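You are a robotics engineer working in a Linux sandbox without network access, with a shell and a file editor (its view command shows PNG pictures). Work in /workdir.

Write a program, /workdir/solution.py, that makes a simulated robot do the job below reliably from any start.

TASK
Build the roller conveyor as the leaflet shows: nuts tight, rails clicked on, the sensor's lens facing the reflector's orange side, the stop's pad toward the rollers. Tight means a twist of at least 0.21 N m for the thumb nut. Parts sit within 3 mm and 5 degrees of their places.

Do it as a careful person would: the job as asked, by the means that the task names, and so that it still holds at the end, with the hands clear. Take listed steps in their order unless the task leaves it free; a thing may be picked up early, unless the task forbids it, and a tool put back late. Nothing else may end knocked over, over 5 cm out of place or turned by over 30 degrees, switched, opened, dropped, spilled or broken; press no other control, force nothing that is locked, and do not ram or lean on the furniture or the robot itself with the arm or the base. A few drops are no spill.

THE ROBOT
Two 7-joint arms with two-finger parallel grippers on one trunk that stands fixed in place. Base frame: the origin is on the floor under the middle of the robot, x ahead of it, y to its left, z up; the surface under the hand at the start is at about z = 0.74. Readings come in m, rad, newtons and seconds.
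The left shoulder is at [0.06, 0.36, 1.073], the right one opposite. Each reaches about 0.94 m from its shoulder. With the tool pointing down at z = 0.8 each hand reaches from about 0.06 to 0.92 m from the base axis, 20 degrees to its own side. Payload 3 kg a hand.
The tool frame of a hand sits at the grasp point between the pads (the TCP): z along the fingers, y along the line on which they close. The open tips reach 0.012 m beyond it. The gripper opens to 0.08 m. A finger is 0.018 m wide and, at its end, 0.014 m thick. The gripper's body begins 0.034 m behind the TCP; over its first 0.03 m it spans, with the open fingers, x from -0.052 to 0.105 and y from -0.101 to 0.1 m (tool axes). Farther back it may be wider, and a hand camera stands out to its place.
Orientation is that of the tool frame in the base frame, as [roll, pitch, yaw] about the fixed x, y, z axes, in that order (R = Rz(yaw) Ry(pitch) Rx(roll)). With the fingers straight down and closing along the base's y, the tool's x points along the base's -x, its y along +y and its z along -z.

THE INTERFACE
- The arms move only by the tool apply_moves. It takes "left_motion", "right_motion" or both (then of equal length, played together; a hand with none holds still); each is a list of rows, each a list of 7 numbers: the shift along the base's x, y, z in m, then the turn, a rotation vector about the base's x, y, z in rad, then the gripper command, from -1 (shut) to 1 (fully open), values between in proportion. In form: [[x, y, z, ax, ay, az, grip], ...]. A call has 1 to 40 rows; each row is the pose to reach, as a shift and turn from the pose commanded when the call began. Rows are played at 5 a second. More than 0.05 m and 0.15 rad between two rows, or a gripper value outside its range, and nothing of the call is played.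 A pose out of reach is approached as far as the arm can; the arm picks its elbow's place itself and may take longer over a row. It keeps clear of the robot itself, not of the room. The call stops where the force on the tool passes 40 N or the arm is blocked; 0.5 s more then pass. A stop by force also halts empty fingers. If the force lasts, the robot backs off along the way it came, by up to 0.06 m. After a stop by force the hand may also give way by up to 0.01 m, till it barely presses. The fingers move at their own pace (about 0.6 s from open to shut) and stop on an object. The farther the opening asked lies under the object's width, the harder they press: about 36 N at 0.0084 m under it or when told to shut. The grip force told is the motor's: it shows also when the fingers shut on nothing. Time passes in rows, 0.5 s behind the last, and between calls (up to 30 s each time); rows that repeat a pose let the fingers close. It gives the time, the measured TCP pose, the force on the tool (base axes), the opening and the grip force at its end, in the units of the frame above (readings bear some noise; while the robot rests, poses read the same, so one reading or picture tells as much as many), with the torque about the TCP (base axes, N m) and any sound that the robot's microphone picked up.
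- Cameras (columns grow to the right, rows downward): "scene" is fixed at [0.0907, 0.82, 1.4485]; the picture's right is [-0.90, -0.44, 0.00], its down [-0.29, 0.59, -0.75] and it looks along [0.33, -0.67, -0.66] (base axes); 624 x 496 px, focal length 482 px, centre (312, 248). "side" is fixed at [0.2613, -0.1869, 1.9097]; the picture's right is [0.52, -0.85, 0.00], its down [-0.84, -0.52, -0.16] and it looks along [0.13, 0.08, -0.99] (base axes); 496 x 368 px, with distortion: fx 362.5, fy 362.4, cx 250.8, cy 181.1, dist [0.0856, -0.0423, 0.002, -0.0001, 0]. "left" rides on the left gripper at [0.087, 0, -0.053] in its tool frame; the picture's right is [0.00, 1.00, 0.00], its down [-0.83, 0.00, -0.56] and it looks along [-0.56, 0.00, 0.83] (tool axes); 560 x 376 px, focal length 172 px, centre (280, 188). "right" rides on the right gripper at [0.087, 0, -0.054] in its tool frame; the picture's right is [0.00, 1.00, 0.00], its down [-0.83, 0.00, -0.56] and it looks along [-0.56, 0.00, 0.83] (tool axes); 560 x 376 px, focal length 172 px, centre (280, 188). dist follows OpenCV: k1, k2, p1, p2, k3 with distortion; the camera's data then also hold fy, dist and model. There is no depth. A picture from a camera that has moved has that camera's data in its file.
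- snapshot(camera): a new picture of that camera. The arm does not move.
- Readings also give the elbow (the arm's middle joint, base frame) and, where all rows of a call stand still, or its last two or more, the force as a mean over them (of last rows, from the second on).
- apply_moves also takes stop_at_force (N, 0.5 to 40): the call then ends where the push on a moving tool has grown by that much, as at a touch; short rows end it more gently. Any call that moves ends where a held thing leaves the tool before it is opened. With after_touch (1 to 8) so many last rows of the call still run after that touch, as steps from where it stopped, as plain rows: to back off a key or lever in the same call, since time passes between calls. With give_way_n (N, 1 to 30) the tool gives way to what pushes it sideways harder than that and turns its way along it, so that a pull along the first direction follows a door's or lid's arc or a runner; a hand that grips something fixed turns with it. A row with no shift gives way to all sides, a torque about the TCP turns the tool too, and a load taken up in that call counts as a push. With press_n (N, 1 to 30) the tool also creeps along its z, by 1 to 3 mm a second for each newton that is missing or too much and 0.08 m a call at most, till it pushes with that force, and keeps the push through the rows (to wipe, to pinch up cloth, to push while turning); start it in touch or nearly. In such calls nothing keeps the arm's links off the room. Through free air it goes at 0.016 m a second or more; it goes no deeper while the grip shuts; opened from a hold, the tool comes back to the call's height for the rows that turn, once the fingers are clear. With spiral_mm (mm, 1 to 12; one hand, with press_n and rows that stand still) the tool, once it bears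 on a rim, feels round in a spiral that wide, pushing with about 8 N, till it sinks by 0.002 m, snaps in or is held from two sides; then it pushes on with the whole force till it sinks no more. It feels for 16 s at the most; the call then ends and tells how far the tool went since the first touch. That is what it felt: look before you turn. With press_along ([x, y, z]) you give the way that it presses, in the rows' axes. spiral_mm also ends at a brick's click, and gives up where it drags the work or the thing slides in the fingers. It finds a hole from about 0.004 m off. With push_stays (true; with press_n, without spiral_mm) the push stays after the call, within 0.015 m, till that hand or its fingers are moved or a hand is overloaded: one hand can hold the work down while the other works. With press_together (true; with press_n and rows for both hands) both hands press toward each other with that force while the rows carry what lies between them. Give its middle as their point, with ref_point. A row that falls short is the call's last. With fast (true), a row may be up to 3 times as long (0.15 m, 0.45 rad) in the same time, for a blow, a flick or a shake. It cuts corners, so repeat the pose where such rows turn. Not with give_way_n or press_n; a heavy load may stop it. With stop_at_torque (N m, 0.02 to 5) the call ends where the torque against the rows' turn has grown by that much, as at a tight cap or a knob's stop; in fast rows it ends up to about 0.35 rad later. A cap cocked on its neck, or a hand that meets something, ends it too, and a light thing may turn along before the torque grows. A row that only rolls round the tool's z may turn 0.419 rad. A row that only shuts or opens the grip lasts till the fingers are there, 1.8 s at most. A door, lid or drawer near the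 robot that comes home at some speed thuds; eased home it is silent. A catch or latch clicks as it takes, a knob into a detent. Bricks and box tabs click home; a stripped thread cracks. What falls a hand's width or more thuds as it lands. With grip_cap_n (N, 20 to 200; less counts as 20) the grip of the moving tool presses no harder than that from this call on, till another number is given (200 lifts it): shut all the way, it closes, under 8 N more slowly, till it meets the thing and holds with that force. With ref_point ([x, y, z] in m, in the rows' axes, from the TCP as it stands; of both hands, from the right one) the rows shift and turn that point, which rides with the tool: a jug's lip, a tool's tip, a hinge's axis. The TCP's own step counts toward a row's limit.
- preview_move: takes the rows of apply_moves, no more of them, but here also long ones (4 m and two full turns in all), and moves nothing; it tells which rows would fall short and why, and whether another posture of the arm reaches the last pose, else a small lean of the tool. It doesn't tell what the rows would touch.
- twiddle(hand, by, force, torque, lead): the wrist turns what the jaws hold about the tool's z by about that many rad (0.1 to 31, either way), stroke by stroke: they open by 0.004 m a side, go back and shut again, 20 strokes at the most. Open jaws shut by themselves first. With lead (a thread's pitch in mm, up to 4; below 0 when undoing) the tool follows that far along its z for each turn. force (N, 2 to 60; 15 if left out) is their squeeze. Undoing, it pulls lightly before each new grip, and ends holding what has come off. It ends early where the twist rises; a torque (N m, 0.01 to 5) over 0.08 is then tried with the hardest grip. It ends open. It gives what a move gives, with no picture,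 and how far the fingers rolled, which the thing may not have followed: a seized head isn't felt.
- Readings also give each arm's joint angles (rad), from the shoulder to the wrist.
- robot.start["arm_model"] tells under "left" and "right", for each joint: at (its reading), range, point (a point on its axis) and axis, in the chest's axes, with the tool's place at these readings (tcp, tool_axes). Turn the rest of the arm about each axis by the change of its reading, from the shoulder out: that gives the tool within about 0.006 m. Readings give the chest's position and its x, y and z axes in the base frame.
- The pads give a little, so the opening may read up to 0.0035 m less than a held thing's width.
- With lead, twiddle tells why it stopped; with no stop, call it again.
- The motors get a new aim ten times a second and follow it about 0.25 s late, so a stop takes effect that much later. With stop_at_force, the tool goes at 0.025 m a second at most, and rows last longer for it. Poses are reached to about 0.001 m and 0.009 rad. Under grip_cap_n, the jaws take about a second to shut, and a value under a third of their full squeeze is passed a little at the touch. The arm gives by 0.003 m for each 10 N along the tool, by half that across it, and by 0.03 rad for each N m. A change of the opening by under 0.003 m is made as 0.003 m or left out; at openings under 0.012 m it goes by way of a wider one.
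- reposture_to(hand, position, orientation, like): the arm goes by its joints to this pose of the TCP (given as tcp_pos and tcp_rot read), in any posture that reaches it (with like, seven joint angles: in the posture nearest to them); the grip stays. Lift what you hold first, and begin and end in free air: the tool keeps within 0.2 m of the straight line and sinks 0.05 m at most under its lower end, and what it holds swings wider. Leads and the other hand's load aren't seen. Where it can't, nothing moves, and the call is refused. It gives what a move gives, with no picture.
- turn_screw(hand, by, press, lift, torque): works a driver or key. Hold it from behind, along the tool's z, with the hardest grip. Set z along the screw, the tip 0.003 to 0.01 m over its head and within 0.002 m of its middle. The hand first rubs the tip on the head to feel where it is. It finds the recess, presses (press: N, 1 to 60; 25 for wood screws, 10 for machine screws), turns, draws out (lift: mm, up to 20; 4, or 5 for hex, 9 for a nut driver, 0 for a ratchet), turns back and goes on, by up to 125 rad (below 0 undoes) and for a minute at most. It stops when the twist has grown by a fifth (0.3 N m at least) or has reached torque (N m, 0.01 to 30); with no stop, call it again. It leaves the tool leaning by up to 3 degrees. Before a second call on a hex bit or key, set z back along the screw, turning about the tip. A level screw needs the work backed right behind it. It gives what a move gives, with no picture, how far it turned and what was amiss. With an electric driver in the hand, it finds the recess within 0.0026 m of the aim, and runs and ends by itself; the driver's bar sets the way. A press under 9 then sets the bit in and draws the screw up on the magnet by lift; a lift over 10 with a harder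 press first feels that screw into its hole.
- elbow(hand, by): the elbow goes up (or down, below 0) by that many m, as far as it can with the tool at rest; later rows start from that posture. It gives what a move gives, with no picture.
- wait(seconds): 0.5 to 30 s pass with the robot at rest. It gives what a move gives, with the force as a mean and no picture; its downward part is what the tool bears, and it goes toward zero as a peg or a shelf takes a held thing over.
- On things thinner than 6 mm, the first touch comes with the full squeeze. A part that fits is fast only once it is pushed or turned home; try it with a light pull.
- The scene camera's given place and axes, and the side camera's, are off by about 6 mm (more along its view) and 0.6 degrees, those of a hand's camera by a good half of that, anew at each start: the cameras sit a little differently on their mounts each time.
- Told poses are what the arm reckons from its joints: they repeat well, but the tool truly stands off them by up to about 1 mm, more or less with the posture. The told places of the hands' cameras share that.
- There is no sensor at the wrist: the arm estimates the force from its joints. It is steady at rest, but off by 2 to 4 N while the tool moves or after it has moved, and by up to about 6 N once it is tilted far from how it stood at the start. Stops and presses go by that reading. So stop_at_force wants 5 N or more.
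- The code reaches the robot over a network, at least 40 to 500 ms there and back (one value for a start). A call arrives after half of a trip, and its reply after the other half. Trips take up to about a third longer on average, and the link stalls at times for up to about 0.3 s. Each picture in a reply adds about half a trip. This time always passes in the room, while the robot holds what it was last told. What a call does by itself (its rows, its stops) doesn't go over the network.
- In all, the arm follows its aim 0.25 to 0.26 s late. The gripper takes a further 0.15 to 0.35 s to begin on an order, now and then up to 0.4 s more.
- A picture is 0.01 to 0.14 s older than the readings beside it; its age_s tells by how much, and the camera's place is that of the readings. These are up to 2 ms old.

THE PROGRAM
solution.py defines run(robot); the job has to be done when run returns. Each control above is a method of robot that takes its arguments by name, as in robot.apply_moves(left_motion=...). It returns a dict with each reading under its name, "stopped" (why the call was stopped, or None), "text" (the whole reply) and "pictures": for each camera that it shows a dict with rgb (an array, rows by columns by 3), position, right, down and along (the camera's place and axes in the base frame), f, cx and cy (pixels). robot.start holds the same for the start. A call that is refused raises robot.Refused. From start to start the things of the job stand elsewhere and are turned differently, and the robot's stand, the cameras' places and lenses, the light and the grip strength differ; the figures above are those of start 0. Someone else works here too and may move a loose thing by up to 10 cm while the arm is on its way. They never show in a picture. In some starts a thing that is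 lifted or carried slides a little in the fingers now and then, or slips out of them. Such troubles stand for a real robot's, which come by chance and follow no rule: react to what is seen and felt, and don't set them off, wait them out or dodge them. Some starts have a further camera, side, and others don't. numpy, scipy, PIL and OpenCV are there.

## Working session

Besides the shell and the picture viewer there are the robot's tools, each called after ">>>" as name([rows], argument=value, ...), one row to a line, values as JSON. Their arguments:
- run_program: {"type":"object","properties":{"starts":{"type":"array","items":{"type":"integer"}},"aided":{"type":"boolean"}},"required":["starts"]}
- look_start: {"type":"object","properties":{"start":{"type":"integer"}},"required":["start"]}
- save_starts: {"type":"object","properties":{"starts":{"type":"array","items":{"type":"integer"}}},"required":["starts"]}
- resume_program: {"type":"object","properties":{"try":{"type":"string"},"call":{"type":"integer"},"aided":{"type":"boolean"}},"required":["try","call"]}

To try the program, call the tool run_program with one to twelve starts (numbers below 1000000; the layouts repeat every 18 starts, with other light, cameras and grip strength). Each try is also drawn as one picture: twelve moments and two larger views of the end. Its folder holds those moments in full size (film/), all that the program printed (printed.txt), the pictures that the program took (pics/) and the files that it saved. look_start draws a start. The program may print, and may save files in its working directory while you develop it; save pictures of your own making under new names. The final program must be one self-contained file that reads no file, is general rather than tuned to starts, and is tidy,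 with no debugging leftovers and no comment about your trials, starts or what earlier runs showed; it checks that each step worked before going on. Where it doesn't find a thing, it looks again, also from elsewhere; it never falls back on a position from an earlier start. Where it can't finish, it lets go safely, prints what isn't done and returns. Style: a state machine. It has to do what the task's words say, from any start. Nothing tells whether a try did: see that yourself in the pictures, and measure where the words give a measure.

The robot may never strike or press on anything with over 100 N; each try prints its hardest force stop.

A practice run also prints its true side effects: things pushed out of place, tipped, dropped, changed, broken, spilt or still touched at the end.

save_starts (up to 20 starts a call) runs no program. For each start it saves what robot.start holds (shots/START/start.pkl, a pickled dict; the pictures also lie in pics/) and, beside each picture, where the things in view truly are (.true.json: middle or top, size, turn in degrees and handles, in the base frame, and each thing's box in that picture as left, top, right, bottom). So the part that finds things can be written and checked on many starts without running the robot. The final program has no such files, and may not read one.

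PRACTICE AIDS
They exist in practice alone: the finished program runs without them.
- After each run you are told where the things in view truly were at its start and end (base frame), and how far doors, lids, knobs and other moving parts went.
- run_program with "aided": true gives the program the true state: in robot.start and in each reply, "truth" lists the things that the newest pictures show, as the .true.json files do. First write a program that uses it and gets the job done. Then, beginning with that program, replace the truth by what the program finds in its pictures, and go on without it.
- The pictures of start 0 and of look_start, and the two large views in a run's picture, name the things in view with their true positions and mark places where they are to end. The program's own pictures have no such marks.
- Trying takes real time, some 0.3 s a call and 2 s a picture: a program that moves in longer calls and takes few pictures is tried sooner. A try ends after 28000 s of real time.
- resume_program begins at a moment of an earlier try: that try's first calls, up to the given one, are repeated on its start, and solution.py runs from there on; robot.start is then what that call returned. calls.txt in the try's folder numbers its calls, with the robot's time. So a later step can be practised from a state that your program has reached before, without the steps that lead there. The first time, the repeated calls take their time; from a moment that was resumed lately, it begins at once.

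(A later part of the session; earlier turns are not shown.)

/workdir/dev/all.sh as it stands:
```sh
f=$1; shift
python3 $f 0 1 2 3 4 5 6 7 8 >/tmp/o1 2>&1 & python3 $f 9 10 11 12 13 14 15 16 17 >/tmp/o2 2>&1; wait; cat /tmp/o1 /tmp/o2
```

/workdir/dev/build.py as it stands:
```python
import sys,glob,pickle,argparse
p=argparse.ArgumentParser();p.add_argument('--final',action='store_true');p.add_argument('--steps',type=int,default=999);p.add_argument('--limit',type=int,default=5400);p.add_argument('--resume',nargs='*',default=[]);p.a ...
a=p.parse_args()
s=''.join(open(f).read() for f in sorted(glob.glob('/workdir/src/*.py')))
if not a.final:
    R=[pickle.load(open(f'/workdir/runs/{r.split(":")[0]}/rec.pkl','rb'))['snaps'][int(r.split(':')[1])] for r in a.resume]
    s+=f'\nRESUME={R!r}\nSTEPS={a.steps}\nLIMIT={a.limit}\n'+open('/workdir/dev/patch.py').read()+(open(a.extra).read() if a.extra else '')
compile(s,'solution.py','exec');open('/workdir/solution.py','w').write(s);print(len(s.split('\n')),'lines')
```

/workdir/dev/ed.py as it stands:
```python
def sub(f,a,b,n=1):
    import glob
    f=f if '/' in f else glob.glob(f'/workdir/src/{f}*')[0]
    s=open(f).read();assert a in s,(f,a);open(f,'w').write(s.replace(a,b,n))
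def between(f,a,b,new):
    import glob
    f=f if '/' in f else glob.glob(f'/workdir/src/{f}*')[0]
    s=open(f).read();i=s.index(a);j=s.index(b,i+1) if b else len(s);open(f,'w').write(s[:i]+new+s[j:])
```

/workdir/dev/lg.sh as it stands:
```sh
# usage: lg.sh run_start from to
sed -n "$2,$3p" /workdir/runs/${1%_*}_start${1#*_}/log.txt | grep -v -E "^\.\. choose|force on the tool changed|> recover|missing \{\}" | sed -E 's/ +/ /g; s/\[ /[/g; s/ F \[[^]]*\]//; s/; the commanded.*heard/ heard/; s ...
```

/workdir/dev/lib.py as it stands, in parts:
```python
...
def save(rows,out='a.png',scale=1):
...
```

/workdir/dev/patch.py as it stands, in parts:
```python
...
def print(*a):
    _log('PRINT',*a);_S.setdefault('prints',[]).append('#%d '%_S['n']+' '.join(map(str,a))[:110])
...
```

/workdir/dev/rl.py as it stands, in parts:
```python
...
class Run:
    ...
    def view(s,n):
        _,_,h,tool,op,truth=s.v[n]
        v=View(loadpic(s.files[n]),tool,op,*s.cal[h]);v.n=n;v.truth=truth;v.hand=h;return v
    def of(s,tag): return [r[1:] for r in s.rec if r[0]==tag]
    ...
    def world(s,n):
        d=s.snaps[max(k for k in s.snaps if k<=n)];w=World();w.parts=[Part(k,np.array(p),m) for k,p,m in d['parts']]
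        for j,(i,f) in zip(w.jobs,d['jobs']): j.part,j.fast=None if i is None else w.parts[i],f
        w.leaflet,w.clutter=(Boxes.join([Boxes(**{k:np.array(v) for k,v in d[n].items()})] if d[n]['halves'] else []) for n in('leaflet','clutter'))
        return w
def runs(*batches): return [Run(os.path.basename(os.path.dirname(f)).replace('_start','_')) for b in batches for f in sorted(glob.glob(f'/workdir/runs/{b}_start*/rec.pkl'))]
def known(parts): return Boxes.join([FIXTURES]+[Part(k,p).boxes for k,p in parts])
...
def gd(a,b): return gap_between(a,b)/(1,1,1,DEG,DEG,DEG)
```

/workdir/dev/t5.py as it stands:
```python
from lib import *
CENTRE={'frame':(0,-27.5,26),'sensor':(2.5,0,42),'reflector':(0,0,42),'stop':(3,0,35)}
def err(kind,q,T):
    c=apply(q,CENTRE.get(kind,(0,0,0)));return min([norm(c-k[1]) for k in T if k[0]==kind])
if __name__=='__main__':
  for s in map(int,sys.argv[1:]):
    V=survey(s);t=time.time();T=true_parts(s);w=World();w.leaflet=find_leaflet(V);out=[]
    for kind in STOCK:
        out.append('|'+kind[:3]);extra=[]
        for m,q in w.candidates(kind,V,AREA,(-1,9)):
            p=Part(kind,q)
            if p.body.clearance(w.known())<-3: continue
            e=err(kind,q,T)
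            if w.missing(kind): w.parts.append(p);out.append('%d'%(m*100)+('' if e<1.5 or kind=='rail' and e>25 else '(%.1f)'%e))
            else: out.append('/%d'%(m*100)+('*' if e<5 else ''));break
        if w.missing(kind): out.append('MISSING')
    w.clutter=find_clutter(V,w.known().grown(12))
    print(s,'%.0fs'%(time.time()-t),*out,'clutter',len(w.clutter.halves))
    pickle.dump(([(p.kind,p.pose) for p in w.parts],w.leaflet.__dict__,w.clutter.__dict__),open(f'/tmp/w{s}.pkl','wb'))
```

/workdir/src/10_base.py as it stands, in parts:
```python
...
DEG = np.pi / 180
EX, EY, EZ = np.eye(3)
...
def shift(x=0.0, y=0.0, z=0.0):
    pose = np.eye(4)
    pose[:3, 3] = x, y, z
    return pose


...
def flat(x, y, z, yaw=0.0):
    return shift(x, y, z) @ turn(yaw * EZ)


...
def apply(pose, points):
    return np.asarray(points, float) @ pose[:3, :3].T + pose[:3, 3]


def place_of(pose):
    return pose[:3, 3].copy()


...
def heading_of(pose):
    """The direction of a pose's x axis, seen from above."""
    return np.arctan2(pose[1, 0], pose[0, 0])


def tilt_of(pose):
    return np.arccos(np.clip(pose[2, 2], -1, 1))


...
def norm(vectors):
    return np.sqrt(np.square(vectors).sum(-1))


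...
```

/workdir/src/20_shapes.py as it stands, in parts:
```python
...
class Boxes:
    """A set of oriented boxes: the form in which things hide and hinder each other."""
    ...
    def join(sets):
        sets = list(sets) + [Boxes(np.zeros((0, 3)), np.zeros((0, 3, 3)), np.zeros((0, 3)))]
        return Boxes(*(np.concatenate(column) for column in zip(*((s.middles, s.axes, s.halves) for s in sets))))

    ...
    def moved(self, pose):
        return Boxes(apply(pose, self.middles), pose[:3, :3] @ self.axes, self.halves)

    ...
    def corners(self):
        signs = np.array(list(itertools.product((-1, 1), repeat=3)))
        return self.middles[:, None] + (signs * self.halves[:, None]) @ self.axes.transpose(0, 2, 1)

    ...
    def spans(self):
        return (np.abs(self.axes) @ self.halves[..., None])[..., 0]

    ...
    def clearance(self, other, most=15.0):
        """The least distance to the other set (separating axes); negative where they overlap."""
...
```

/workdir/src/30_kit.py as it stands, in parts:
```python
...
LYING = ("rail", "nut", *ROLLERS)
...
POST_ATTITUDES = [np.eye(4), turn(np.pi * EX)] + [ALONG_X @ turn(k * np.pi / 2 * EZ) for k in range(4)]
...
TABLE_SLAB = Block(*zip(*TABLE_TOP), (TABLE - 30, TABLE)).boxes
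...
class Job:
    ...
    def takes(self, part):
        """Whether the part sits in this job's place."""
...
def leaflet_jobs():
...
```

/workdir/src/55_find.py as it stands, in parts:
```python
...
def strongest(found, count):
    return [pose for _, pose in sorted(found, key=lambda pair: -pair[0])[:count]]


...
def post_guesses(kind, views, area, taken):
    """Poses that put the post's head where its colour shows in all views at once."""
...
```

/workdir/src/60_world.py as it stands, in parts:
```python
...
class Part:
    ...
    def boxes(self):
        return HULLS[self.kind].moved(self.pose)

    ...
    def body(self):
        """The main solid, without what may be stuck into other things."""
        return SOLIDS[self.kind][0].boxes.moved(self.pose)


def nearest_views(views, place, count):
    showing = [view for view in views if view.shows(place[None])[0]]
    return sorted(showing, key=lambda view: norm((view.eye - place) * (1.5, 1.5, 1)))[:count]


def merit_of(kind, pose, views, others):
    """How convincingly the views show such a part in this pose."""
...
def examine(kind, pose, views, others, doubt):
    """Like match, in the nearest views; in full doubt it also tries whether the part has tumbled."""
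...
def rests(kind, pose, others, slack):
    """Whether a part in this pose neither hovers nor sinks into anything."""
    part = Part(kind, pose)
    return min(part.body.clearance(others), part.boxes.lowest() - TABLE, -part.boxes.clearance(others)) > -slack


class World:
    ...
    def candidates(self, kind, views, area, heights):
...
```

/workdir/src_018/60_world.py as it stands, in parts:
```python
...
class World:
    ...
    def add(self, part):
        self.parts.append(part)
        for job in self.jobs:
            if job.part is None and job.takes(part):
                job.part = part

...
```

View /workdir/v/a.png

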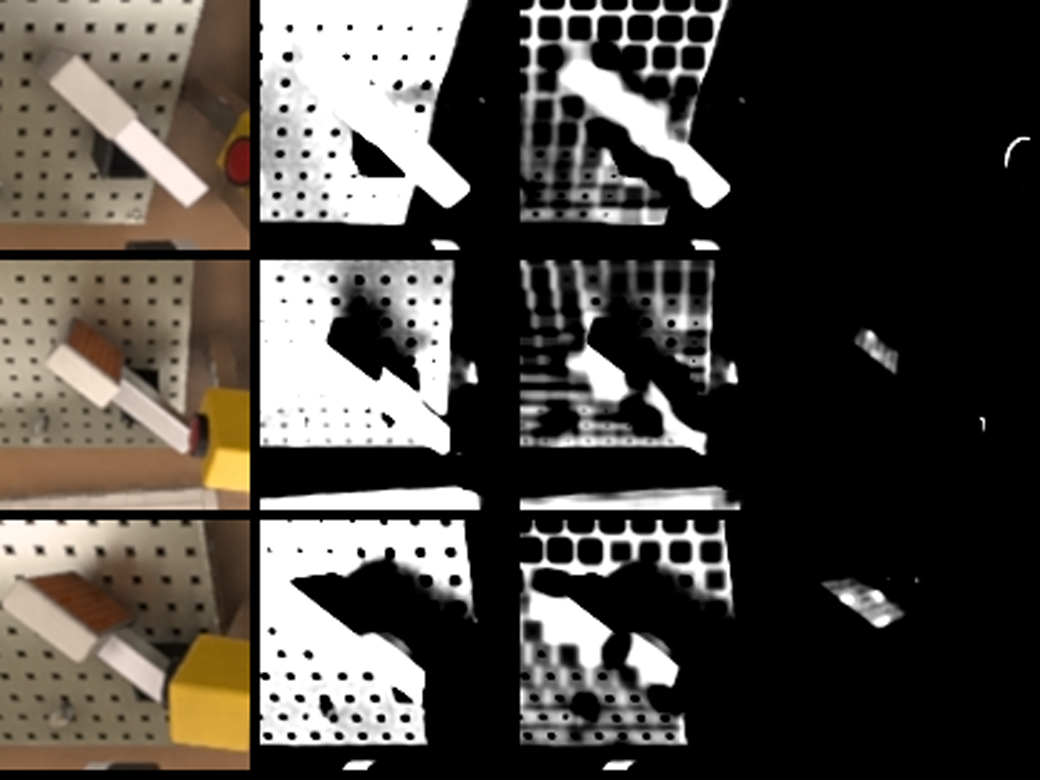

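```bash
cd /workdir/dev && cat > t32.py <<'E'
from rl import *
r=Run('019_4')
for ns,area,heights,parts in r.of('find'):
    if ns[0]<137 or len(ns)>7: continue
    V=[r.view(n) for n in ns];w=r.world(ns[0]);w.parts=[Part(*p) for p in parts if p[0]!='reflector']
    t=np.array([42,166,24.3]);t0=time.time()
    G=post_guesses('reflector',V,area,w.known());S=np.unique(np.round([Part('reflector',g).middle for g in G]).reshape(-1,3),axis=0)
    C=w.candidates('reflector',V,area,heights)
    print(ns[0],len(ns),len(S),'nearest seed',S[norm(S-t).argmin()] if len(S) else None,'%.0fs'%(time.time()-t0),*['| %.2f e%.0f t%.0f'%(m,norm(apply(q,(0,0,42))-t),tilt_of(q)/DEG) for m,q in C[:1]+[c for c in C if norm(apply(c[1],(0,0,42))-t)>30][:1]])
E
python3 t32.py
```

```text
137 3 6 nearest seed [ 27. 150.  36.] 8s | 0.15 e142 t91 | 0.15 e142 t91
143 7 6 nearest seed [ 30. 152.  36.] 8s | 0.21 e293 t97 | 0.21 e293 t97
157 3 6 nearest seed [-186.  -35.   16.] 8s | 0.17 e342 t178 | 0.17 e342 t178
178 7 6 nearest seed [132.  29.  66.] 8s | 0.20 e209 t89 | 0.20 e209 t89
192 3 5 nearest seed [159. 165.  46.] 9s | 0.17 e212 t95 | 0.17 e212 t95
213 7 6 nearest seed [ 24. 143.  36.] 9s | 0.17 e207 t109 | 0.17 e207 t109
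242 3 5 nearest seed [177.   9.  46.] 8s | 0.17 e242 t128 | 0.17 e242 t128
248 7 6 nearest seed [ 30. 152.  16.] 8s | 0.35 e0 t99 | 0.26 e344 t94
```

```bash
cd /workdir/dev && python3 - <<'E'
from ed import *
between('55','''    return [flat(*place, yaw) @ attitude @ shift(*-head''','''

def guesses''','''    return [flat(*place - sunk * EZ, yaw) @ attitude @ shift(*-head.boxes.middles[0])
            for place in strongest(list(zip(layers[tops], grids[tops])), 6) for attitude in POST_ATTITUDES
            for sunk in (0, head.boxes.moved(attitude).spans[0, 2] - 2) for yaw in np.arange(12) * np.pi / 6]
''')
E
python3 t32.py
```

```text
137 3 18 nearest seed [ 27. 150.  22.] 17s | 0.33 e1 t99 | 0.15 e83 t0
143 7 18 nearest seed [ 30. 152.  22.] 15s | 0.22 e328 t94 | 0.22 e328 t94
157 3 18 nearest seed [-186.  -35.   16.] 14s | 0.17 e342 t178 | 0.17 e342 t178
178 7 18 nearest seed [132.  29.  52.] 17s | 0.20 e209 t89 | 0.20 e209 t89
192 3 15 nearest seed [159. 165.  32.] 16s | 0.17 e212 t95 | 0.17 e212 t95
213 7 18 nearest seed [ 24. 143.  22.] 16s | 0.26 e2 t98 | 0.18 e50 t85
242 3 15 nearest seed [177.   9.  32.] 14s | 0.17 e216 t97 | 0.17 e216 t97
248 7 18 nearest seed [ 30. 152.  16.] 15s | 0.35 e0 t99 | 0.29 e347 t98
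```

```bash
cd /workdir/dev && python3 build.py --limit 4000 && (nohup sh all.sh t5.py > /tmp/t5.out 2>&1 &)
```

```text
2348 lines
```

>>> run_program(starts=[18,20,22,23], aided=true)

```text
start 18: the program ran to its end; ended at 1641 s after 708 calls; force stops 0; side effects: none; picture: runs/020_start18/film.png
truly, at the start (base frame, m): side frame middle [0.475, 0.225, 0.766], turned 175.0 degrees; side frame middle [0.413, 0.431, 0.766], turned 132.0 degrees; steel roller middle [0.428, -0.189, 0.763], turned -6.0 degrees; steel roller middle [0.425, -0.323, 0.756], turned -77.0 degrees; steel roller middle [0.463, -0.002, 0.763], turned 73.0 degrees; steel roller middle [0.375, -0.498, 0.75], turned -97.0 degrees; rubber roller middle [0.307, -0.215, 0.75], turned 100.0 degrees; steel roller middle [0.522, -0.117, 0.763], turned 32.0 degrees; rubber roller middle [0.555, -0.246, 0.75], turned 96.0 degrees; steel roller middle [0.773, -0.24, 0.75], turned -150.0 degrees; light sensor middle [0.311, -0.063, 0.763], turned -66.0 degrees; reflector middle [0.64, -0.185, 0.782], turned 151.0 degrees; end stop middle [0.335, 0.005, 0.775], turned -92.0 degrees; thumb nut middle [0.294, 0.114, 0.749], turned -12.0 degrees; guide rail middle [0.497, -0.399, 0.749], turned 3.0 degrees; thumb nut middle [0.312, 0.051, 0.749], turned -107.0 degrees
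truly, at the end (base frame, m): side frame middle [0.428, -0.03, 0.779], turned -90.0 degrees; side frame middle [0.573, -0.03, 0.779], turned 90.0 degrees; steel roller middle [0.499, -0.012, 0.788], turned -90.0 degrees; steel roller middle [0.5, -0.082, 0.788], turned -90.0 degrees; steel roller middle [0.5, 0.058, 0.788], turned -89.0 degrees; steel roller middle [0.5, 0.092, 0.788], turned -89.0 degrees; rubber roller middle [0.499, -0.048, 0.788], turned 90.0 degrees; steel roller middle [0.501, -0.152, 0.788], turned 90.0 degrees; rubber roller middle [0.501, -0.118, 0.788], turned 90.0 degrees; steel roller middle [0.5, 0.023, 0.788], turned -90.0 degrees; light sensor middle [0.443, 0.143, 0.795], turned -90.0 degrees; reflector middle [0.56, 0.142, 0.795], turned -89.0 degrees; end stop middle [0.5, -0.199, 0.788], turned -90.0 degrees; thumb nut middle [0.589, -0.03, 0.765], turned 56.0 degrees; guide rail middle [0.545, -0.03, 0.807], turned 90.0 degrees; thumb nut middle [0.411, -0.03, 0.765], turned -86.0 degrees
calls 708 pics 227 sim 1641.1 real 2474 cpu 523 13 fails #708 Not done: rubber roller in slot 2, steel roller in slot 3, steel roller in slot 1

start 20: the program ran to its end; ended at 1504 s after 701 calls; force stops 0; side effects: none; picture: runs/020_start20/film.png
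truly, at the start (base frame, m): side frame middle [0.588, 0.277, 0.766], turned 172.0 degrees; side frame middle [0.582, 0.418, 0.766], turned -17.0 degrees; steel roller middle [0.452, -0.263, 0.756], turned 60.0 degrees; steel roller middle [0.412, 0.068, 0.75], turned 91.0 degrees; steel roller middle [0.619, -0.497, 0.75], turned -171.0 degrees; steel roller middle [0.54, -0.065, 0.763], turned -169.0 degrees; rubber roller middle [0.507, -0.163, 0.763], turned -106.0 degrees; steel roller middle [0.792, -0.249, 0.75], turned 36.0 degrees; rubber roller middle [0.778, -0.154, 0.75], turned -32.0 degrees; steel roller middle [0.633, 0.042, 0.763], turned -148.0 degrees; light sensor middle [0.427, -0.088, 0.788], turned 140.0 degrees; reflector middle [0.371, -0.098, 0.782], turned 100.0 degrees; end stop middle [0.377, -0.172, 0.775], turned 134.0 degrees; thumb nut middle [0.371, 0.295, 0.749], turned -32.0 degrees; guide rail middle [0.569, -0.372, 0.749], turned 0.0 degrees; thumb nut middle [0.424, 0.094, 0.749], turned 49.0 degrees
truly, at the end (base frame, m): side frame middle [0.673, 0.02, 0.779], turned 90.0 degrees; side frame middle [0.528, 0.02, 0.779], turned -90.0 degrees; steel roller middle [0.6, 0.073, 0.788], turned 90.0 degrees; steel roller middle [0.6, 0.038, 0.788], turned 90.0 degrees; steel roller middle [0.601, 0.143, 0.788], turned -90.0 degrees; steel roller middle [0.6, -0.103, 0.788], turned 90.0 degrees; rubber roller middle [0.601, 0.002, 0.788], turned -90.0 degrees; steel roller middle [0.6, 0.108, 0.788], turned 90.0 degrees; rubber roller middle [0.6, -0.068, 0.788], turned -90.0 degrees; steel roller middle [0.6, -0.033, 0.788], turned 91.0 degrees; light sensor middle [0.543, 0.192, 0.795], turned -90.0 degrees; reflector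 middle [0.66, 0.192, 0.795], turned -89.0 degrees; end stop middle [0.6, -0.149, 0.788], turned -91.0 degrees; thumb nut middle [0.511, 0.02, 0.765], turned -91.0 degrees; guide rail middle [0.556, 0.02, 0.807], turned 90.0 degrees; thumb nut middle [0.689, 0.02, 0.765], turned 111.0 degrees
calls 701 pics 250 sim 1503.7 real 2356 cpu 504 13 fails #701 Not done: steel roller in slot 6

start 22: the program ran to its end; ended at 1421 s after 654 calls; force stops 0; side effects: none; picture: runs/020_start22/film.png
truly, at the start (base frame, m): side frame middle [0.61, 0.243, 0.766], turned -180.0 degrees; side frame middle [0.627, 0.371, 0.766], turned 161.0 degrees; steel roller middle [0.425, -0.196, 0.75], turned -179.0 degrees; steel roller middle [0.719, -0.19, 0.763], turned -115.0 degrees; steel roller middle [0.666, -0.071, 0.763], turned -175.0 degrees; steel roller middle [0.566, -0.441, 0.75], turned -90.0 degrees; rubber roller middle [0.51, -0.318, 0.76], turned 0.0 degrees; steel roller middle [0.698, -0.487, 0.75], turned -85.0 degrees; rubber roller middle [0.669, 0.054, 0.763], turned 113.0 degrees; steel roller middle [0.748, -0.093, 0.763], turned 52.0 degrees; light sensor middle [0.689, 0.181, 0.782], turned 171.0 degrees; reflector middle [0.527, 0.15, 0.782], turned -81.0 degrees; end stop middle [0.487, -0.13, 0.781], turned -117.0 degrees; thumb nut middle [0.512, 0.086, 0.749], turned 109.0 degrees; guide rail middle [0.604, -0.423, 0.749], turned -1.0 degrees; thumb nut middle [0.504, -0.232, 0.749], turned 164.0 degrees
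truly, at the end (base frame, m): side frame middle [0.578, -0.029, 0.779], turned -90.0 degrees; side frame middle [0.723, -0.029, 0.779], turned 90.0 degrees; steel roller middle [0.65, 0.023, 0.788], turned -90.0 degrees; steel roller middle [0.65, 0.059, 0.788], turned -90.0 degrees; steel roller middle [0.65, 0.093, 0.788], turned -91.0 degrees; steel roller middle [0.65, -0.151, 0.788], turned -90.0 degrees; rubber roller middle [0.652, -0.047, 0.788], turned 90.0 degrees; steel roller middle [0.65, -0.012, 0.788], turned -90.0 degrees; rubber roller middle [0.65, -0.116, 0.788], turned 90.0 degrees; steel roller middle [0.65, -0.082, 0.788], turned 90.0 degrees; light sensor middle [0.593, 0.143, 0.795], turned -90.0 degrees; reflector middle [0.71, 0.142, 0.795], turned -90.0 degrees; end stop middle [0.65, -0.199, 0.788], turned -90.0 degrees; thumb nut middle [0.561, -0.03, 0.765], turned 64.0 degrees; guide rail middle [0.695, -0.029, 0.807], turned 90.0 degrees; thumb nut middle [0.739, -0.03, 0.765], turned 64.0 degrees
calls 654 pics 216 sim 1420.8 real 2154 cpu 422 3 fails #654 The conveyor is built.

start 23: the program ran to its end; ended at 2018 s after 755 calls; force stops 1, the hardest at 40 N; side effects: none; picture: runs/020_start23/film.png
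truly, at the start (base frame, m): side frame middle [0.645, 0.342, 0.766], turned 179.0 degrees; side frame middle [0.628, 0.453, 0.766], turned 172.0 degrees; steel roller middle [0.47, -0.218, 0.76], turned 0.0 degrees; steel roller middle [0.55, -0.218, 0.76], turned 0.0 degrees; steel roller middle [0.684, -0.504, 0.75], turned 98.0 degrees; steel roller middle [0.605, 0.122, 0.763], turned -142.0 degrees; rubber roller middle [0.688, 0.053, 0.763], turned 163.0 degrees; steel roller middle [0.651, -0.239, 0.756], turned 108.0 degrees; rubber roller middle [0.436, -0.36, 0.75], turned 4.0 degrees; steel roller middle [0.819, -0.161, 0.75], turned 24.0 degrees; light sensor middle [0.524, 0.215, 0.782], turned -44.0 degrees; reflector middle [0.518, 0.12, 0.782], turned -128.0 degrees; end stop middle [0.458, -0.023, 0.781], turned -5.0 degrees; thumb nut middle [0.511, -0.081, 0.749], turned 101.0 degrees; guide rail middle [0.665, -0.338, 0.749], turned 14.0 degrees; thumb nut middle [0.434, 0.234, 0.749], turned -98.0 degrees
truly, at the end (base frame, m): side frame middle [0.722, 0.071, 0.779], turned 90.0 degrees; side frame middle [0.578, 0.07, 0.779], turned -90.0 degrees; steel roller middle [0.65, 0.123, 0.788], turned 90.0 degrees; steel roller middle [0.651, 0.158, 0.788], turned 90.0 degrees; steel roller middle [0.65, 0.088, 0.788], turned 92.0 degrees; steel roller middle [0.649, 0.193, 0.788], turned -90.0 degrees; rubber roller middle [0.649, 0.053, 0.788], turned 91.0 degrees; steel roller middle [0.649, -0.053, 0.788], turned 90.0 degrees; rubber roller middle [0.649, -0.017, 0.788], turned 90.0 degrees; steel roller middle [0.65, 0.018, 0.788], turned 92.0 degrees; light sensor middle [0.593, 0.242, 0.795], turned -89.0 degrees; reflector middle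 [0.71, 0.242, 0.795], turned -90.0 degrees; end stop middle [0.65, -0.098, 0.788], turned -90.0 degrees; thumb nut middle [0.561, 0.07, 0.765], turned 58.0 degrees; guide rail middle [0.695, 0.071, 0.807], turned 90.0 degrees; thumb nut middle [0.739, 0.07, 0.765], turned -145.0 degrees
calls 755 pics 273 sim 2018.3 real 2918 cpu 709 14 fails #755 Not done: far frame, steel roller in slot 8, steel roller in slot 6, steel roller in slot 3, steel roller in s
```

```bash
cd /workdir/dev; cat /tmp/t5.out | cut -c1-150; for r in 18 20 22 23; do echo "--- $r"; grep -E "PRINT|STOP|> inspect|search_table" ../runs/020_start$r/log.txt | grep -v "force on the tool changed" | cut -c1-110 | uniq -c | head -24; done
```

```text
0 68s |fra 50 50 |rai 63 59 |rub 44 34 /8 |sen 47 |sto 59 |nut 53 47 /7 |ste 46 44 26 23 23 22(11.8) /17 |ref 53 clutter 19
1 161s |fra 53 49 /13 |rai 75 67 |rub 54 51 /10 |sen 45 |sto 58 |nut 60 54 /6 |ste 47 45 40 36 35 32 /9 |ref 57 clutter 22
2 266s |fra 48 46 /-1 |rai 71 70 |rub 49 49 /9 |sen 55 |sto 49 |nut 59 58 /6 |ste 46 44 42 37 28 26(1.7) /17 |ref 50 clutter 22
3 166s |fra 49 47 |rai 66 64 |rub 60 48 /8 |sen 45 |sto 55 |nut 68 52 /9 |ste 49 46 44 42 39 37 /19 |ref 51 /18 clutter 22
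4 114s |fra 45 42 |rai 65 61 |rub 51 48 /9 |sen 53 |sto 50 |nut 64 40 /5 |ste 43 41 38 33 29 28 /16 |ref 35 /19 clutter 21
5 87s |fra 52 51 |rai 66 63 |rub 55 53 /15 |sen 46 |sto 57 |nut 62 36 /9 |ste 49 41 40 37 32(1.6) 32 /16 |ref 47 /15 clutter 22
6 76s |fra 52 48 |rai 73 64 |rub 53 47 /11 |sen 51 |sto 55 |nut 58 48 /6 |ste 52 49 41 40 37(1.6) 27 /20 |ref 47 /19 clutter 18
7 99s |fra 51 51 |rai 71 67 |rub 53 42 /10 |sen 54 |sto 53 |nut 62 54 /6 |ste 48 44 40 39(1.7) 37 34 /18 |ref 36 /15 clutter 22
8 131s |fra 50 49 /1 |rai 67 54 |rub 49(1.5) 42 /7 |sen 46 |sto 55 |nut 68 64 /5 |ste 40 38 36 34 28 26(2.1) /18 |ref 37 /15 clutter 19
9 90s |fra 47 46 |rai 71 66 |rub 49 45 /6 |sen 44 |sto 57 |nut 57 55 /9 |ste 44 39 37 36 34 22(2.8) /17 |ref 32 /15 clutter 23
10 362s |fra 45 40 |rai 70 59 |rub 47 43 /20 |sen 39 |sto 58 |nut 63 56 /20 |ste 42 40 38 34 33 32 /17 |ref 35 /14 clutter 21
11 136s |fra 40 40 /-2 |rai 68 66 |rub 50 48 /7 |sen 47 |sto 54 |nut 62 48 /7 |ste 46 45 41 40 39 24(1.6) /14 |ref 54(1.7) clutter 22
12 136s |fra 50 49 |rai 67 67 |rub 60 49 /18 |sen 46 |sto 49 |nut 62 47 /9 |ste 44 43 41 37 37 36 /19 |ref 47 /16 clutter 22
13 71s |fra 48 45 /22 |rai 71 70 |rub 51 45 /9 |sen 51 |sto 55 |nut 65 58 /9 |ste 43 43 41 40 39 26 /18 |ref 54 clutter 23
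14 97s |fra 44 40 /38* |rai 77 58 |rub 53 42 /12 |sen 54 |sto 58 |nut 54 53 /7 |ste 44 42 38 37 34 33 /16 |ref 49 /16 clutter 23
15 103s |fra 49 43 |rai 71 67 |rub 52 21(2.6) /7 |sen 45 |sto 57 |nut 69 63 /8 |ste 45 44 40 35 30 28 /16 |ref 37 /17 clutter 22
16 102s |fra 49(1.6) 45(1.6) /25 |rai 76 71 |rub 50 50 /8 |sen 46 |sto 56 |nut 62 57 /9 |ste 40 40 33 33 29(2.9) 25(2.3) /19 |ref 45 clutter 16
17 98s |fra 49 47 |rai 71 65 |rub 47 47 /9 |sen 43 |sto 45 |nut 63 55 /7 |ste 43 42 39 38 32 31 /18 |ref 48 /14 clutter 22
--- 18
      1    #207 STOP stopped in row 6 (right hand): the held thing left the tool; the commanded pose is now the heard 
      1 PRINT carry: the right arm was stopped: stopped in row 6 (right hand): the held thing left the tool; the comma
      1    #276 STOP stopped in row 5 (left hand): the held thing left the tool; the commanded pose is now the  heard 
      1 PRINT carry: the left arm was stopped: stopped in row 5 (left hand): the held thing left the tool; the command
      1    #339 STOP stopped in row 13 (right hand): the held thing left the tool; the commanded pose is now th heard 
      1 PRINT carry: the right arm was stopped: stopped in row 13 (right hand): the held thing left the tool; the comm
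      1 PRINT grasp: the fingers met something at the stop
      1  > inspect #524
      2 PRINT choose: no way found for the rubber roller in slot 2
      1  > search_table #616
      1 PRINT choose: no way found for the rubber roller in slot 2
      1  > search_table #684
      1 PRINT search_table: the right arm falls short
      5 PRINT choose: no way found for the rubber roller in slot 2
      1 PRINT Not done: rubber roller in slot 2, steel roller in slot 3, steel roller in slot 1
--- 20
      1    #170 STOP stopped in row 3 (left hand): it sank and bears again, or is held from two sides; the comm heard 
      1 PRINT approach: the rubber roller is not where it was
      1  > search_table #201
      1  > search_table #246
      1  > inspect #479
      2 PRINT choose: no way found for the far frame
      1  > search_table #560
      1  > search_table #589
      1  > inspect #603
      1 PRINT choose: no way found for the steel roller in slot 7
      1  > search_table #666
      1 PRINT choose: no way found for the steel roller in slot 6
      1  > search_table #686
      8 PRINT choose: no way found for the steel roller in slot 6
      1 PRINT Not done: steel roller in slot 6
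--- 22
      1  > inspect #452
      1  > search_table #490
      1  > inspect #504
      2 PRINT choose: no way found for the steel roller in slot 7
      1  > search_table #572
      1 PRINT choose: no way found for the steel roller in slot 7
      1  > search_table #626
      1  > inspect #640
      1 PRINT The conveyor is built.
--- 23
      1    #77 STOP stopped in row 28 (left hand): the held thing left the tool; the commanded pose is now the heard N
      1 PRINT carry: the left arm was stopped: stopped in row 28 (left hand): the held thing left the tool; the comman
      1    #96 STOP stopped in row 2 (left hand): the force on the tool passed its limit at 40 N (the readings heard N
      1 PRINT grasp: the left arm was stopped: stopped in row 2 (left hand): the force on the tool passed its limit at
      1    #112 STOP stopped in row 15 (left hand): the held thing left the tool; the commanded pose is now the heard 
      1 PRINT carry: the left arm was stopped: stopped in row 15 (left hand): the held thing left the tool; the comman
      1    #351 STOP stopped in row 3 (right hand): the held thing left the tool; the commanded pose is now the heard 
      1 PRINT set_down: the steel roller has slipped
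      1    #387 STOP stopped in row 5 (right hand): the held thing left the tool; the commanded pose is now the heard 
      1 PRINT carry: the right arm was stopped: stopped in row 5 (right hand): the held thing left the tool; the comma
      1  > inspect #460
      2 PRINT choose: no way found for the steel roller in slot 8
      1  > search_table #550
      1 PRINT choose: no way found for the steel roller in slot 8
      1  > search_table #597
      1 PRINT choose: no way found for the steel roller in slot 8
      1  > search_table #656
      1  > inspect #670
      5 PRINT choose: no way found for the far frame
      1 PRINT Not done: far frame, steel roller in slot 8, steel roller in slot 6, steel roller in slot 3, steel rolle
```

View /workdir/runs/020_start22/film.png

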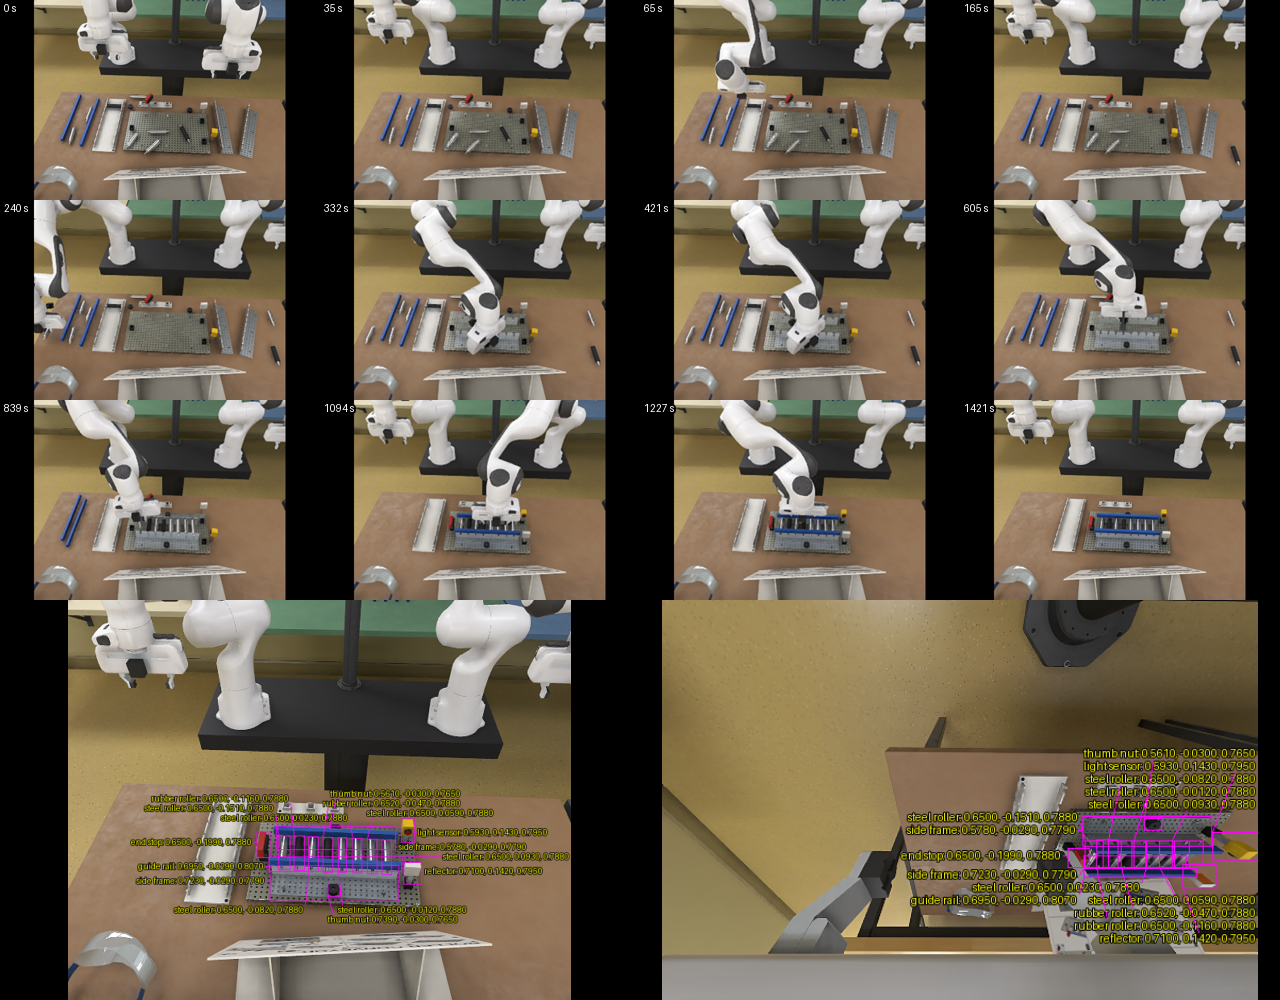

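```bash
cd /workdir/dev && cat > t33.py <<'E'
from rl import *
for r in runs(*sys.argv[1:]):
    seen=set();out=[]
    for st,kind,pose,ns,doubt,res,m,parts in r.of('sight'):
        if st!='inspect': continue
        job=min((j for j in leaflet_jobs() if j.kind==kind),key=lambda j:norm(place_of(j.seat)-place_of(pose)))
        if job.name in seen: continue
        seen.add(job.name);V=[r.view(n) for n in ns];o=known(parts);V=nearest_views(V,Part(kind,pose).middle,5)
        out.append('%s %d/%d/%d%s'%(kind[:3],100*m,100*merit_of(kind,pose,V,o),100*merit_of(kind,job.seat,V,o),'' if job.takes(Part(kind,res)) else str(gd(pose,res).round(0).astype(int))))
    print(r.name,*out,sep=' | ')
E
python3 t33.py 020; sh lg.sh 020_23 1 200 | sed -n '/#77 STOP/,/#135/p' | head -40
```

```text
020_18 | fra 8/-1/-2 | fra 38/19/24 | nut 16/16/16 | nut 52/41/41 | rub 29/26/22 | rub 25/21/20[ 2  0  0  0 -1  0] | ste 17/17/19[ 4  1  0  0 -1 -2] | ste 17/14/17[-1 -2  0  0 -1 -3] | ste 14/13/16[ 6  1  0  0 -1 -1] | ste 10/16/18[ 4  0  0  0 -1 -2] | ste 18/15/18[ 1  1 -1  0 -1  0] | ste 20/15/18[ 1  0  0  0  0 -1] | rai 52/18/36 | rai 63/44/23 | ref 47/35/37 | sen 46/35/19 | sto 32/20/25
020_20 | fra 14/-1/0 | fra 40/24/29 | nut 21/22/22 | nut 50/49/49 | rub 26/21/26[2 1 0 0 0 0] | rub 26/26/32 | ste 19/17/13 | ste 17/20/19[ 4 -1  0  0  0 -2] | ste 17/18/19[4 0 0 0 0 0] | ste 16/18/17[3 0 0 0 0 0] | ste 17/17/20 | ste 16/11/21 | rai 60/28/51 | rai 63/39/34 | ref 47/42/42 | sen 53/48/45 | sto 44/32/36
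020_22 | fra 7/4/7 | fra 40/34/28 | nut 28/23/23 | nut 49/47/47 | rub 28/22/25 | rub 29/27/18[-1  0  0  0 -1  0] | ste 20/19/19 | ste 18/17/14 | ste 20/18/17 | ste 23/19/19 | ste 19/16/19 | ste 23/20/21 | rai 55/34/47 | rai 63/40/31 | ref 48/34/44 | sen 48/41/33 | sto 41/35/40
020_23 | fra 7/-2/0 | fra 37/25/37 | nut 21/15/15 | nut 42/37/37 | rub 28/24/21 | rub 28/28/23 | ste 14/14/15 | ste 12/12/12[ 1 -1  0  0  0 -3] | ste 11/13/14[ 4  1  0  0  0 -2] | ste 14/17/16[3 0 0 0 0 0] | ste 14/15/15[1 1 0 0 0 2] | ste 18/16/16 | rai 49/31/43 | rai 52/24/43 | ref 39/26/39 | sen 45/12/37 | sto 34/28/28
 #77 STOP stopped in row 28 (left hand): the held thing left the tool heard None [-121.1 485.2 32.7] y0.0 t0.3
PRINT carry: the left arm was stopped: stopped in row 28 (left hand): the held thing left the tool
 feel #78 left 0.4 err [0.2 0.3 -0.4 -0. 0. -0.1] w0.0
 > search #78
 sight steel roller [80, 82, 84] m0.03 [-132.9 477.1 27.1] y175.9 t2.2 d [2.1 -8.1 -0.7 -0. -1.9 -4.1] terr[2.1 -6.9 29.8] yaw-92.0 tilt13
 found steel roller m0.27 [-138.5 482.6 -2.1] y-2.5 t0.2 terr[-3.5 -1.4 0.6] yaw-92.0 tilt13
 sight steel roller [86, 88, 90] m0.28 [-138.8 482.5 -2. ] y-2.5 t0.4 d [-0.3 -0. 0.1 0. 0.5 0.1] terr[-3.8 -1.5 0.7] yaw-92.0 tilt13
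== #91 t211 far frame | frame fit left [-28.6 355.5 19.3] y-7.1 t0.5 18 -> [45. -0. 32.] y-90.0 t0.0 16 cost 0.1 1s
 sight frame [93, 95] m0.33 [-29.5 355.1 -12.8] y172.5 t1.0 d [-0.7 -0.5 -0.1 0.7 -0.2 -0.4] terr[-61.9 19. 0.4] yaw173.0 tilt0
 #96 STOP stopped in row 2 (left hand): the force on the tool passed its limit at 40 N (the readings heard None [-28.5 354.5 52.3] y-7.2 t0.5
PRINT grasp: the left arm was stopped: stopped in row 2 (left hand): the force on the tool passed its limit at 40 N (the readings are from after the stop)
 feel #97 left -0.1 err [-0.5 0.3 0.1 0.1 -0. -0. ] w17.5
 > search #97
 sight frame [99, 101, 103] m0.40 [-8.4 244.7 -13.3] y178.8 t1.1 d [-0.6 -0.1 -0.3 0.5 -0.2 -0.1] terr[-2.8 -0.3 -0.1] yaw179.0 tilt0
 sight frame [99, 101, 103] m0.04 [-32.3 357.4 -13.7] y172.7 t2.7 d [-2.9 2.3 -0.9 1.7 -0.1 0.2] terr[-64.9 20.4 0.3] yaw173.0 tilt0
 found frame m0.42 [28.9 336.5 -13.3] y172.6 t0.9 terr[-3.7 0.4 -0.2] yaw173.0 tilt0
== #104 t242 far frame | frame fit left [-5.7 244.5 19.1] y-1.2 t10.0 18 -> [45. -2.1 32.2] y-90.0 t10.0 16 cost 0.4 2s
 sight frame [106, 108] m0.49 [-6.8 244.8 -13.5] y178.8 t0.9 d [1. -0. -0.5 0.2 -0.3 -0.1] terr[-1.4 -0. -0.4] yaw179.0 tilt0
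 feel #110 left 0.4 err [-0.2 -0.4 0.4 0.2 -0.1 0. ] w18.4
 grip w3.8 g 35.7
 #112 STOP stopped in row 15 (left hand): the held thing left the tool heard None [36.5 44.2 77.7] y-73.2 t7.9
PRINT carry: the left arm was stopped: stopped in row 15 (left hand): the held thing left the tool
 feel #113 left 1.0 err [0.3 1.1 -1. -0.1 0. 0.2] w0.0
 > search #113
 sight frame [115, 117, 119] m0.01 [36.4 46.7 45.1] y107.0 t2.1 d [0.8 -0.4 -0.6 0. -0.2 0.2] terr[3.9 -33.1 35.7] yaw121.0 tilt5
 found frame m0.46 [35.6 71.2 10.5] y121.2 t4.6 terr[0. 0.4 0. ] yaw121.0 tilt5
== #120 t291 far frame | frame fit left [34.4 75.5 42.4] y-58.9 t6.4 18 -> [45. 2.1 32.2] y-90.0 t10.0 16 cost 0.2 2s
 sight frame [122, 124] m0.50 [35.7 70.8 9.6] y121.3 t4.5 d [0.1 -0.4 -0.9 0.1 -0.3 0.1] terr[-0.1 0.1 -0.7] yaw121.0 tilt5
 feel #126 left 0.1 err [0.1 -0.6 0.1 -0.1 0.1 -0.1] w18.4
 grip w3.8 g 36.1
 align #129 held d [-0.2 0.3 0.5 -0.4 0.2 0.4] drift [-0.2 0.7 0.1 -0. 0.1 -0. ] prior terr[0.1 0.7 -0.5] yaw90.0 tilt0 post terr[0.2 -0.4 -0.8] 
 feel #131 left 2.5 err [0.3 0.2 2.5 0.1 -0.3 0. ] w3.8
 sight frame [134] m0.55 [45.6 1.1 -1.3] y90.0 t0.9 d [0.6 1.1 -1.3 -0.1 -0.9 -0. ] terr[0.7 0.1 -1.2] yaw90.0 tilt0
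== #135 t333 near frame | frame fit left [30.8 335.7 18.9] y172.5 t10.2 18 -> [-45. 2.1 32.2] y-90.0 t10.0 16 cost 1.1 2s
```

```bash
cd /workdir/dev && sh lg.sh 020_20 1 400 | grep -B3 -A22 "not where it was" | head -40; echo; sh lg.sh 020_18 1 600 | grep -B14 -A8 "met something"
```

```text
 twiddle 0.017 2 the twist at the wrist rose to the torque asked for T [0.04, 0.0, 0.02]
== #188 t523 rubber roller in slot 4 | rubber roller fit right [179.9 -174.1 2.2] y58.2 t0.3 34 -> [-0. -17.5 54.5] y0.0 t0.0 32 cost 0.8 2s
 sight rubber roller [192, 194] m0.14 [180.6 -172.7 -2.7] y58.0 t0.3 d [0.7 1.4 0.1 -0.5 0.3 -0.2] terr[-4.4 -28.7 0. ] yaw168.0 tilt17
PRINT approach: the rubber roller is not where it was
 feel #195 left 0.0 err [0.4 0.3 -0. 0.2 0. 0.1] w34.6
 > search #195
 sight steel roller [197, 199, 201] m0.33 [194.6 -267.2 -1.3] y127.6 t1.0 d [-0.1 0.2 0. 0.3 0.2 0.4] terr[2.6 1.8 1.4] yaw36.0 tilt24
 sight rubber roller [197, 199, 201] m0.09 [182.7 -165.4 -3.1] y69.0 t0.0 d [2.8 8.6 -0.3 -0.2 0.1 10.8] terr[-2.3 -21.4 -0.4] yaw168.0 tilt17
 missing {'rubber roller': 1} 8s
 > search_table #201
 missing {'rubber roller': 1} 4s
 missing {'rubber roller': 1} 4s
== #231 t584 rubber roller in slot 4 | rubber roller fit left [-94.1 -185.6 18.9] y164.1 t10.0 34 -> [0. -17.5 59.5] y180.0 t0.0 32 cost 1.8 2s
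 sight rubber roller [234, 236] m0.54 [-94.2 -182.9 9.3] y164.1 t0.6 d [-0.6 1.1 0.3 -0.1 -0.4 -0.1] terr[-1.2 0.1 -1. ] yaw-106.0 tilt4
 feel #238 left -0.1 err [-0.1 -0.2 -0.1 -0. -0. 0. ] w33.8
 grip w18.4 g 39.3
 align #241 held d [-0.5 0.3 0.7 -0. -1.5 0. ] drift [-0.2 -0.3 -0. 0. -0. 0. ] prior terr[-1. -0.2 -0.1] yaw-90.0 tilt6 post terr[-1.3 -0.2 -0.8] 
 feel #243 left -0.2 err [-0.3 -0. -0.2 -0.3 -0.2 0. ] w18.4
 sight rubber roller [246] m0.51 [1. -18.1 34.8] y0.2 t0.0 d [1. -0.6 -0.2 0. -0. 0.2] terr[-0. -0.1 -0.5] yaw-90.0 tilt0
 > search_table #246
 missing {'rubber roller': 1} 3s
 found rubber roller m0.38 [186.2 -142.7 -3.8] y75.7 t2.0 terr[1.2 1.3 -1.1] yaw168.0 tilt17
== #277 t651 rubber roller in slot 2 | rubber roller fit right [179.2 -170.3 4. ] y75.7 t12.0 34 -> [28.7 -87.5 56.3] y180.0 t14.0 32 cost 2.2 1s
 sight rubber roller [279, 281] m0.40 [186.9 -142.5 -3.5] y78.3 t1.0 d [0.7 0.2 0.3 1. -0.2 2.6] terr[1.9 1.5 -0.8] yaw168.0 tilt17
 feel #283 left 0.1 err [0.2 0.2 0.1 0.2 0. 0.2] w34.2
 grip w18.7 g 38.6

 sight reflector [459] m0.36 [61.6 172. 0.5] y-179.9 t0.0 d [1.6 0. 0.5 -0. 0. 0.1] terr[1.6 0.1 0.2] yaw-89.0 tilt0
 preview left hand would fall short: row 3, 4, 5 (row 3: the arm would meet the robot's body; short by 0.005 m and 0.035 rad; another posture of the arm reaches the 
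== #460 t1022 sensor | sensor fit right [-223.9 -49. 6.5] y25.9 t53.7 37 -> [-55.1 172. 80. ] y0.0 t45.0 35 cost 9.5 1s
 preview right hand would fall short: row 3 (row 3: the arm would meet the robot's body; short by 0.01 m and 0.0 rad; another posture of the arm reaches the last pos
== #462 t1027 sensor | sensor fit left [-222.8 -48.4 7.9] y25.4 t38.8 37 -> [-53.9 172. 78.5] y0.0 t60.0 35 cost 10.3 1s
 sight sensor [465, 467] m0.50 [-151. -14.1 14.2] y29.5 t99.1 d [0.2 1.9 0.6 -0.7 -0.9 -0.1] terr[-0.1 1.6 -0.3] yaw-66.0 tilt99
 feel #469 left 1.5 err [0.1 0.2 1.5 -0.1 0.1 -0.1] w36.7
 grip w23.4 g 32.7
 align #473 held d [0.3 -0.4 0.5 0. 0.2 0. ] drift [1.6 1.1 2.1 0. 0.1 -0. ] prior terr[0.9 0.6 0.5] yaw-90.0 tilt0 post terr[-1.2 -0.9 -1.7] 
 feel #475 left 2.5 err [-0.1 0.1 2.5 -0.2 0.4 0.2] w23.4
 sight sensor [478] m0.44 [-58.7 172.9 0.7] y0.1 t0.0 d [1.3 0.9 0.7 -0. 0. 0.1] terr[0.8 -0.1 0.4] yaw-90.0 tilt0
== #479 t1055 stop | stop ASIDE left [-176.9 35.3 14.3] y-1.8 t44.3 30 -> [-30. 328.5 25.8] y-90.0 t45.0 33 cost 7.6 1s
 sight stop [481, 483] m0.43 [-164.6 33.3 57. ] y68.3 t179.4 d [-0.1 1.3 -0.3 -0. -0.1 0.3] terr[0.1 1.4 -0.3] yaw-92.0 tilt180
 feel #485 left 6.5 err [-0.3 -0.2 6.5 -0.2 -0.1 -0.2] w30.1
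PRINT grasp: the fingers met something at the stop
 feel #486 left -0.3 err [-0.2 0.1 0.3 -0.1 -0.1 -0.1] w30.1
 > search #486
 sight stop [488, 490, 492] m0.51 [-164.9 33.2 56.8] y33.3 t179.8 d [-0.3 -0.1 -0.2 -0. -0.5 -0.4] terr[0.1 1.3 -0.5] yaw-92.0 tilt180
== #493 t1073 stop | stop ASIDE left [-181.2 36.7 18. ] y-1.8 t44.9 35 -> [-30. 324.2 30.1] y-90.0 t45.0 33 cost 8.0 1s
 sight stop [495, 497] m0.41 [-164.6 33.4 57.2] y41.6 t179.8 d [0.3 0.2 0.4 -0. 0. 0.8] terr[0.3 1.5 -0.1] yaw-92.0 tilt180
 feel #499 left 2.0 err [0.5 -0.1 2. -0.5 -0.1 0.1] w34.7
 grip w21.3 g 32.7
 align #502 held d [-0.5 -0.3 -0.4 0.1 0.2 -0.2] drift [0. 0. 0. -0. 0. 0.] prior terr[3.3 1.3 1.7] yaw-180.0 tilt90 post terr[2.9 0.7 1.8] 
```

```bash
cd /workdir/dev && cat > t34.py <<'E'
from rl import *
r=Run(sys.argv[1]);n0=int(sys.argv[2]);K=sys.argv[3]
for ns,area,heights,parts in r.of('find'):
    if ns[0]!=n0: continue
    V=[r.view(n) for n in ns];w=r.world(ns[0]);w.parts=[Part(*p) for p in parts]
    o=w.known();ground=Boxes.join([o,TABLE_SLAB]);print(np.array(area).ravel(),'leaflet',w.leaflet.corners()[0][[0,2]].round().ravel())
    for q in guesses(K,V,area,o,heights)[:6]:
        for p in settled(K,q,ground) if K in LYING else [q]:
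            m,e=examine(K,p,V,o,1.);print(place_of(q),place_of(p),rests(K,p,ground,16),'%.2f'%m,place_of(e),'h%.0f'%(heading_of(e)/DEG),rests(K,e,ground,3),'%.1f'%Part(K,e).body.clearance(o))
    save([[v.rgb[:,90:470] for v in V[:3]]])
E
python3 t34.py 020_20 197 'rubber roller'
```

```text
[   3.52 -350.42  356.27    2.33] leaflet [ 231. -165.  -12.  185.  265.  -12.]
[ 186.02 -140.42   -1.  ] [ 186.02 -140.42   -2.7 ] True 0.46 [ 187.01 -142.11   -3.32] h78 True 15.0
[ 181.02 -140.42    9.  ] [ 181.02 -140.42   -2.7 ] True 0.46 [ 187.08 -142.02   -3.48] h78 True 15.0
[ 168.52 -140.42   33.  ] [ 168.52 -140.42   -2.7 ] True 0.27 [ 185.25 -145.66   -2.61] h76 True 15.0
[ 153.52 -140.42   56.  ] [ 153.52 -140.42   -2.7 ] True 0.01 [ 159.1  -149.97   -2.94] h65 True 15.0
[ 161.02 -160.42   56.  ] [ 161.02 -160.42   -2.7 ] True 0.02 [ 164.07 -150.55   -2.81] h90 True 15.0
[ 88.52 -17.92  33.  ] [ 88.52 -17.92  28.9 ] True 0.06 [ 87.7  -15.27  30.1 ] h80 True -1.4
```

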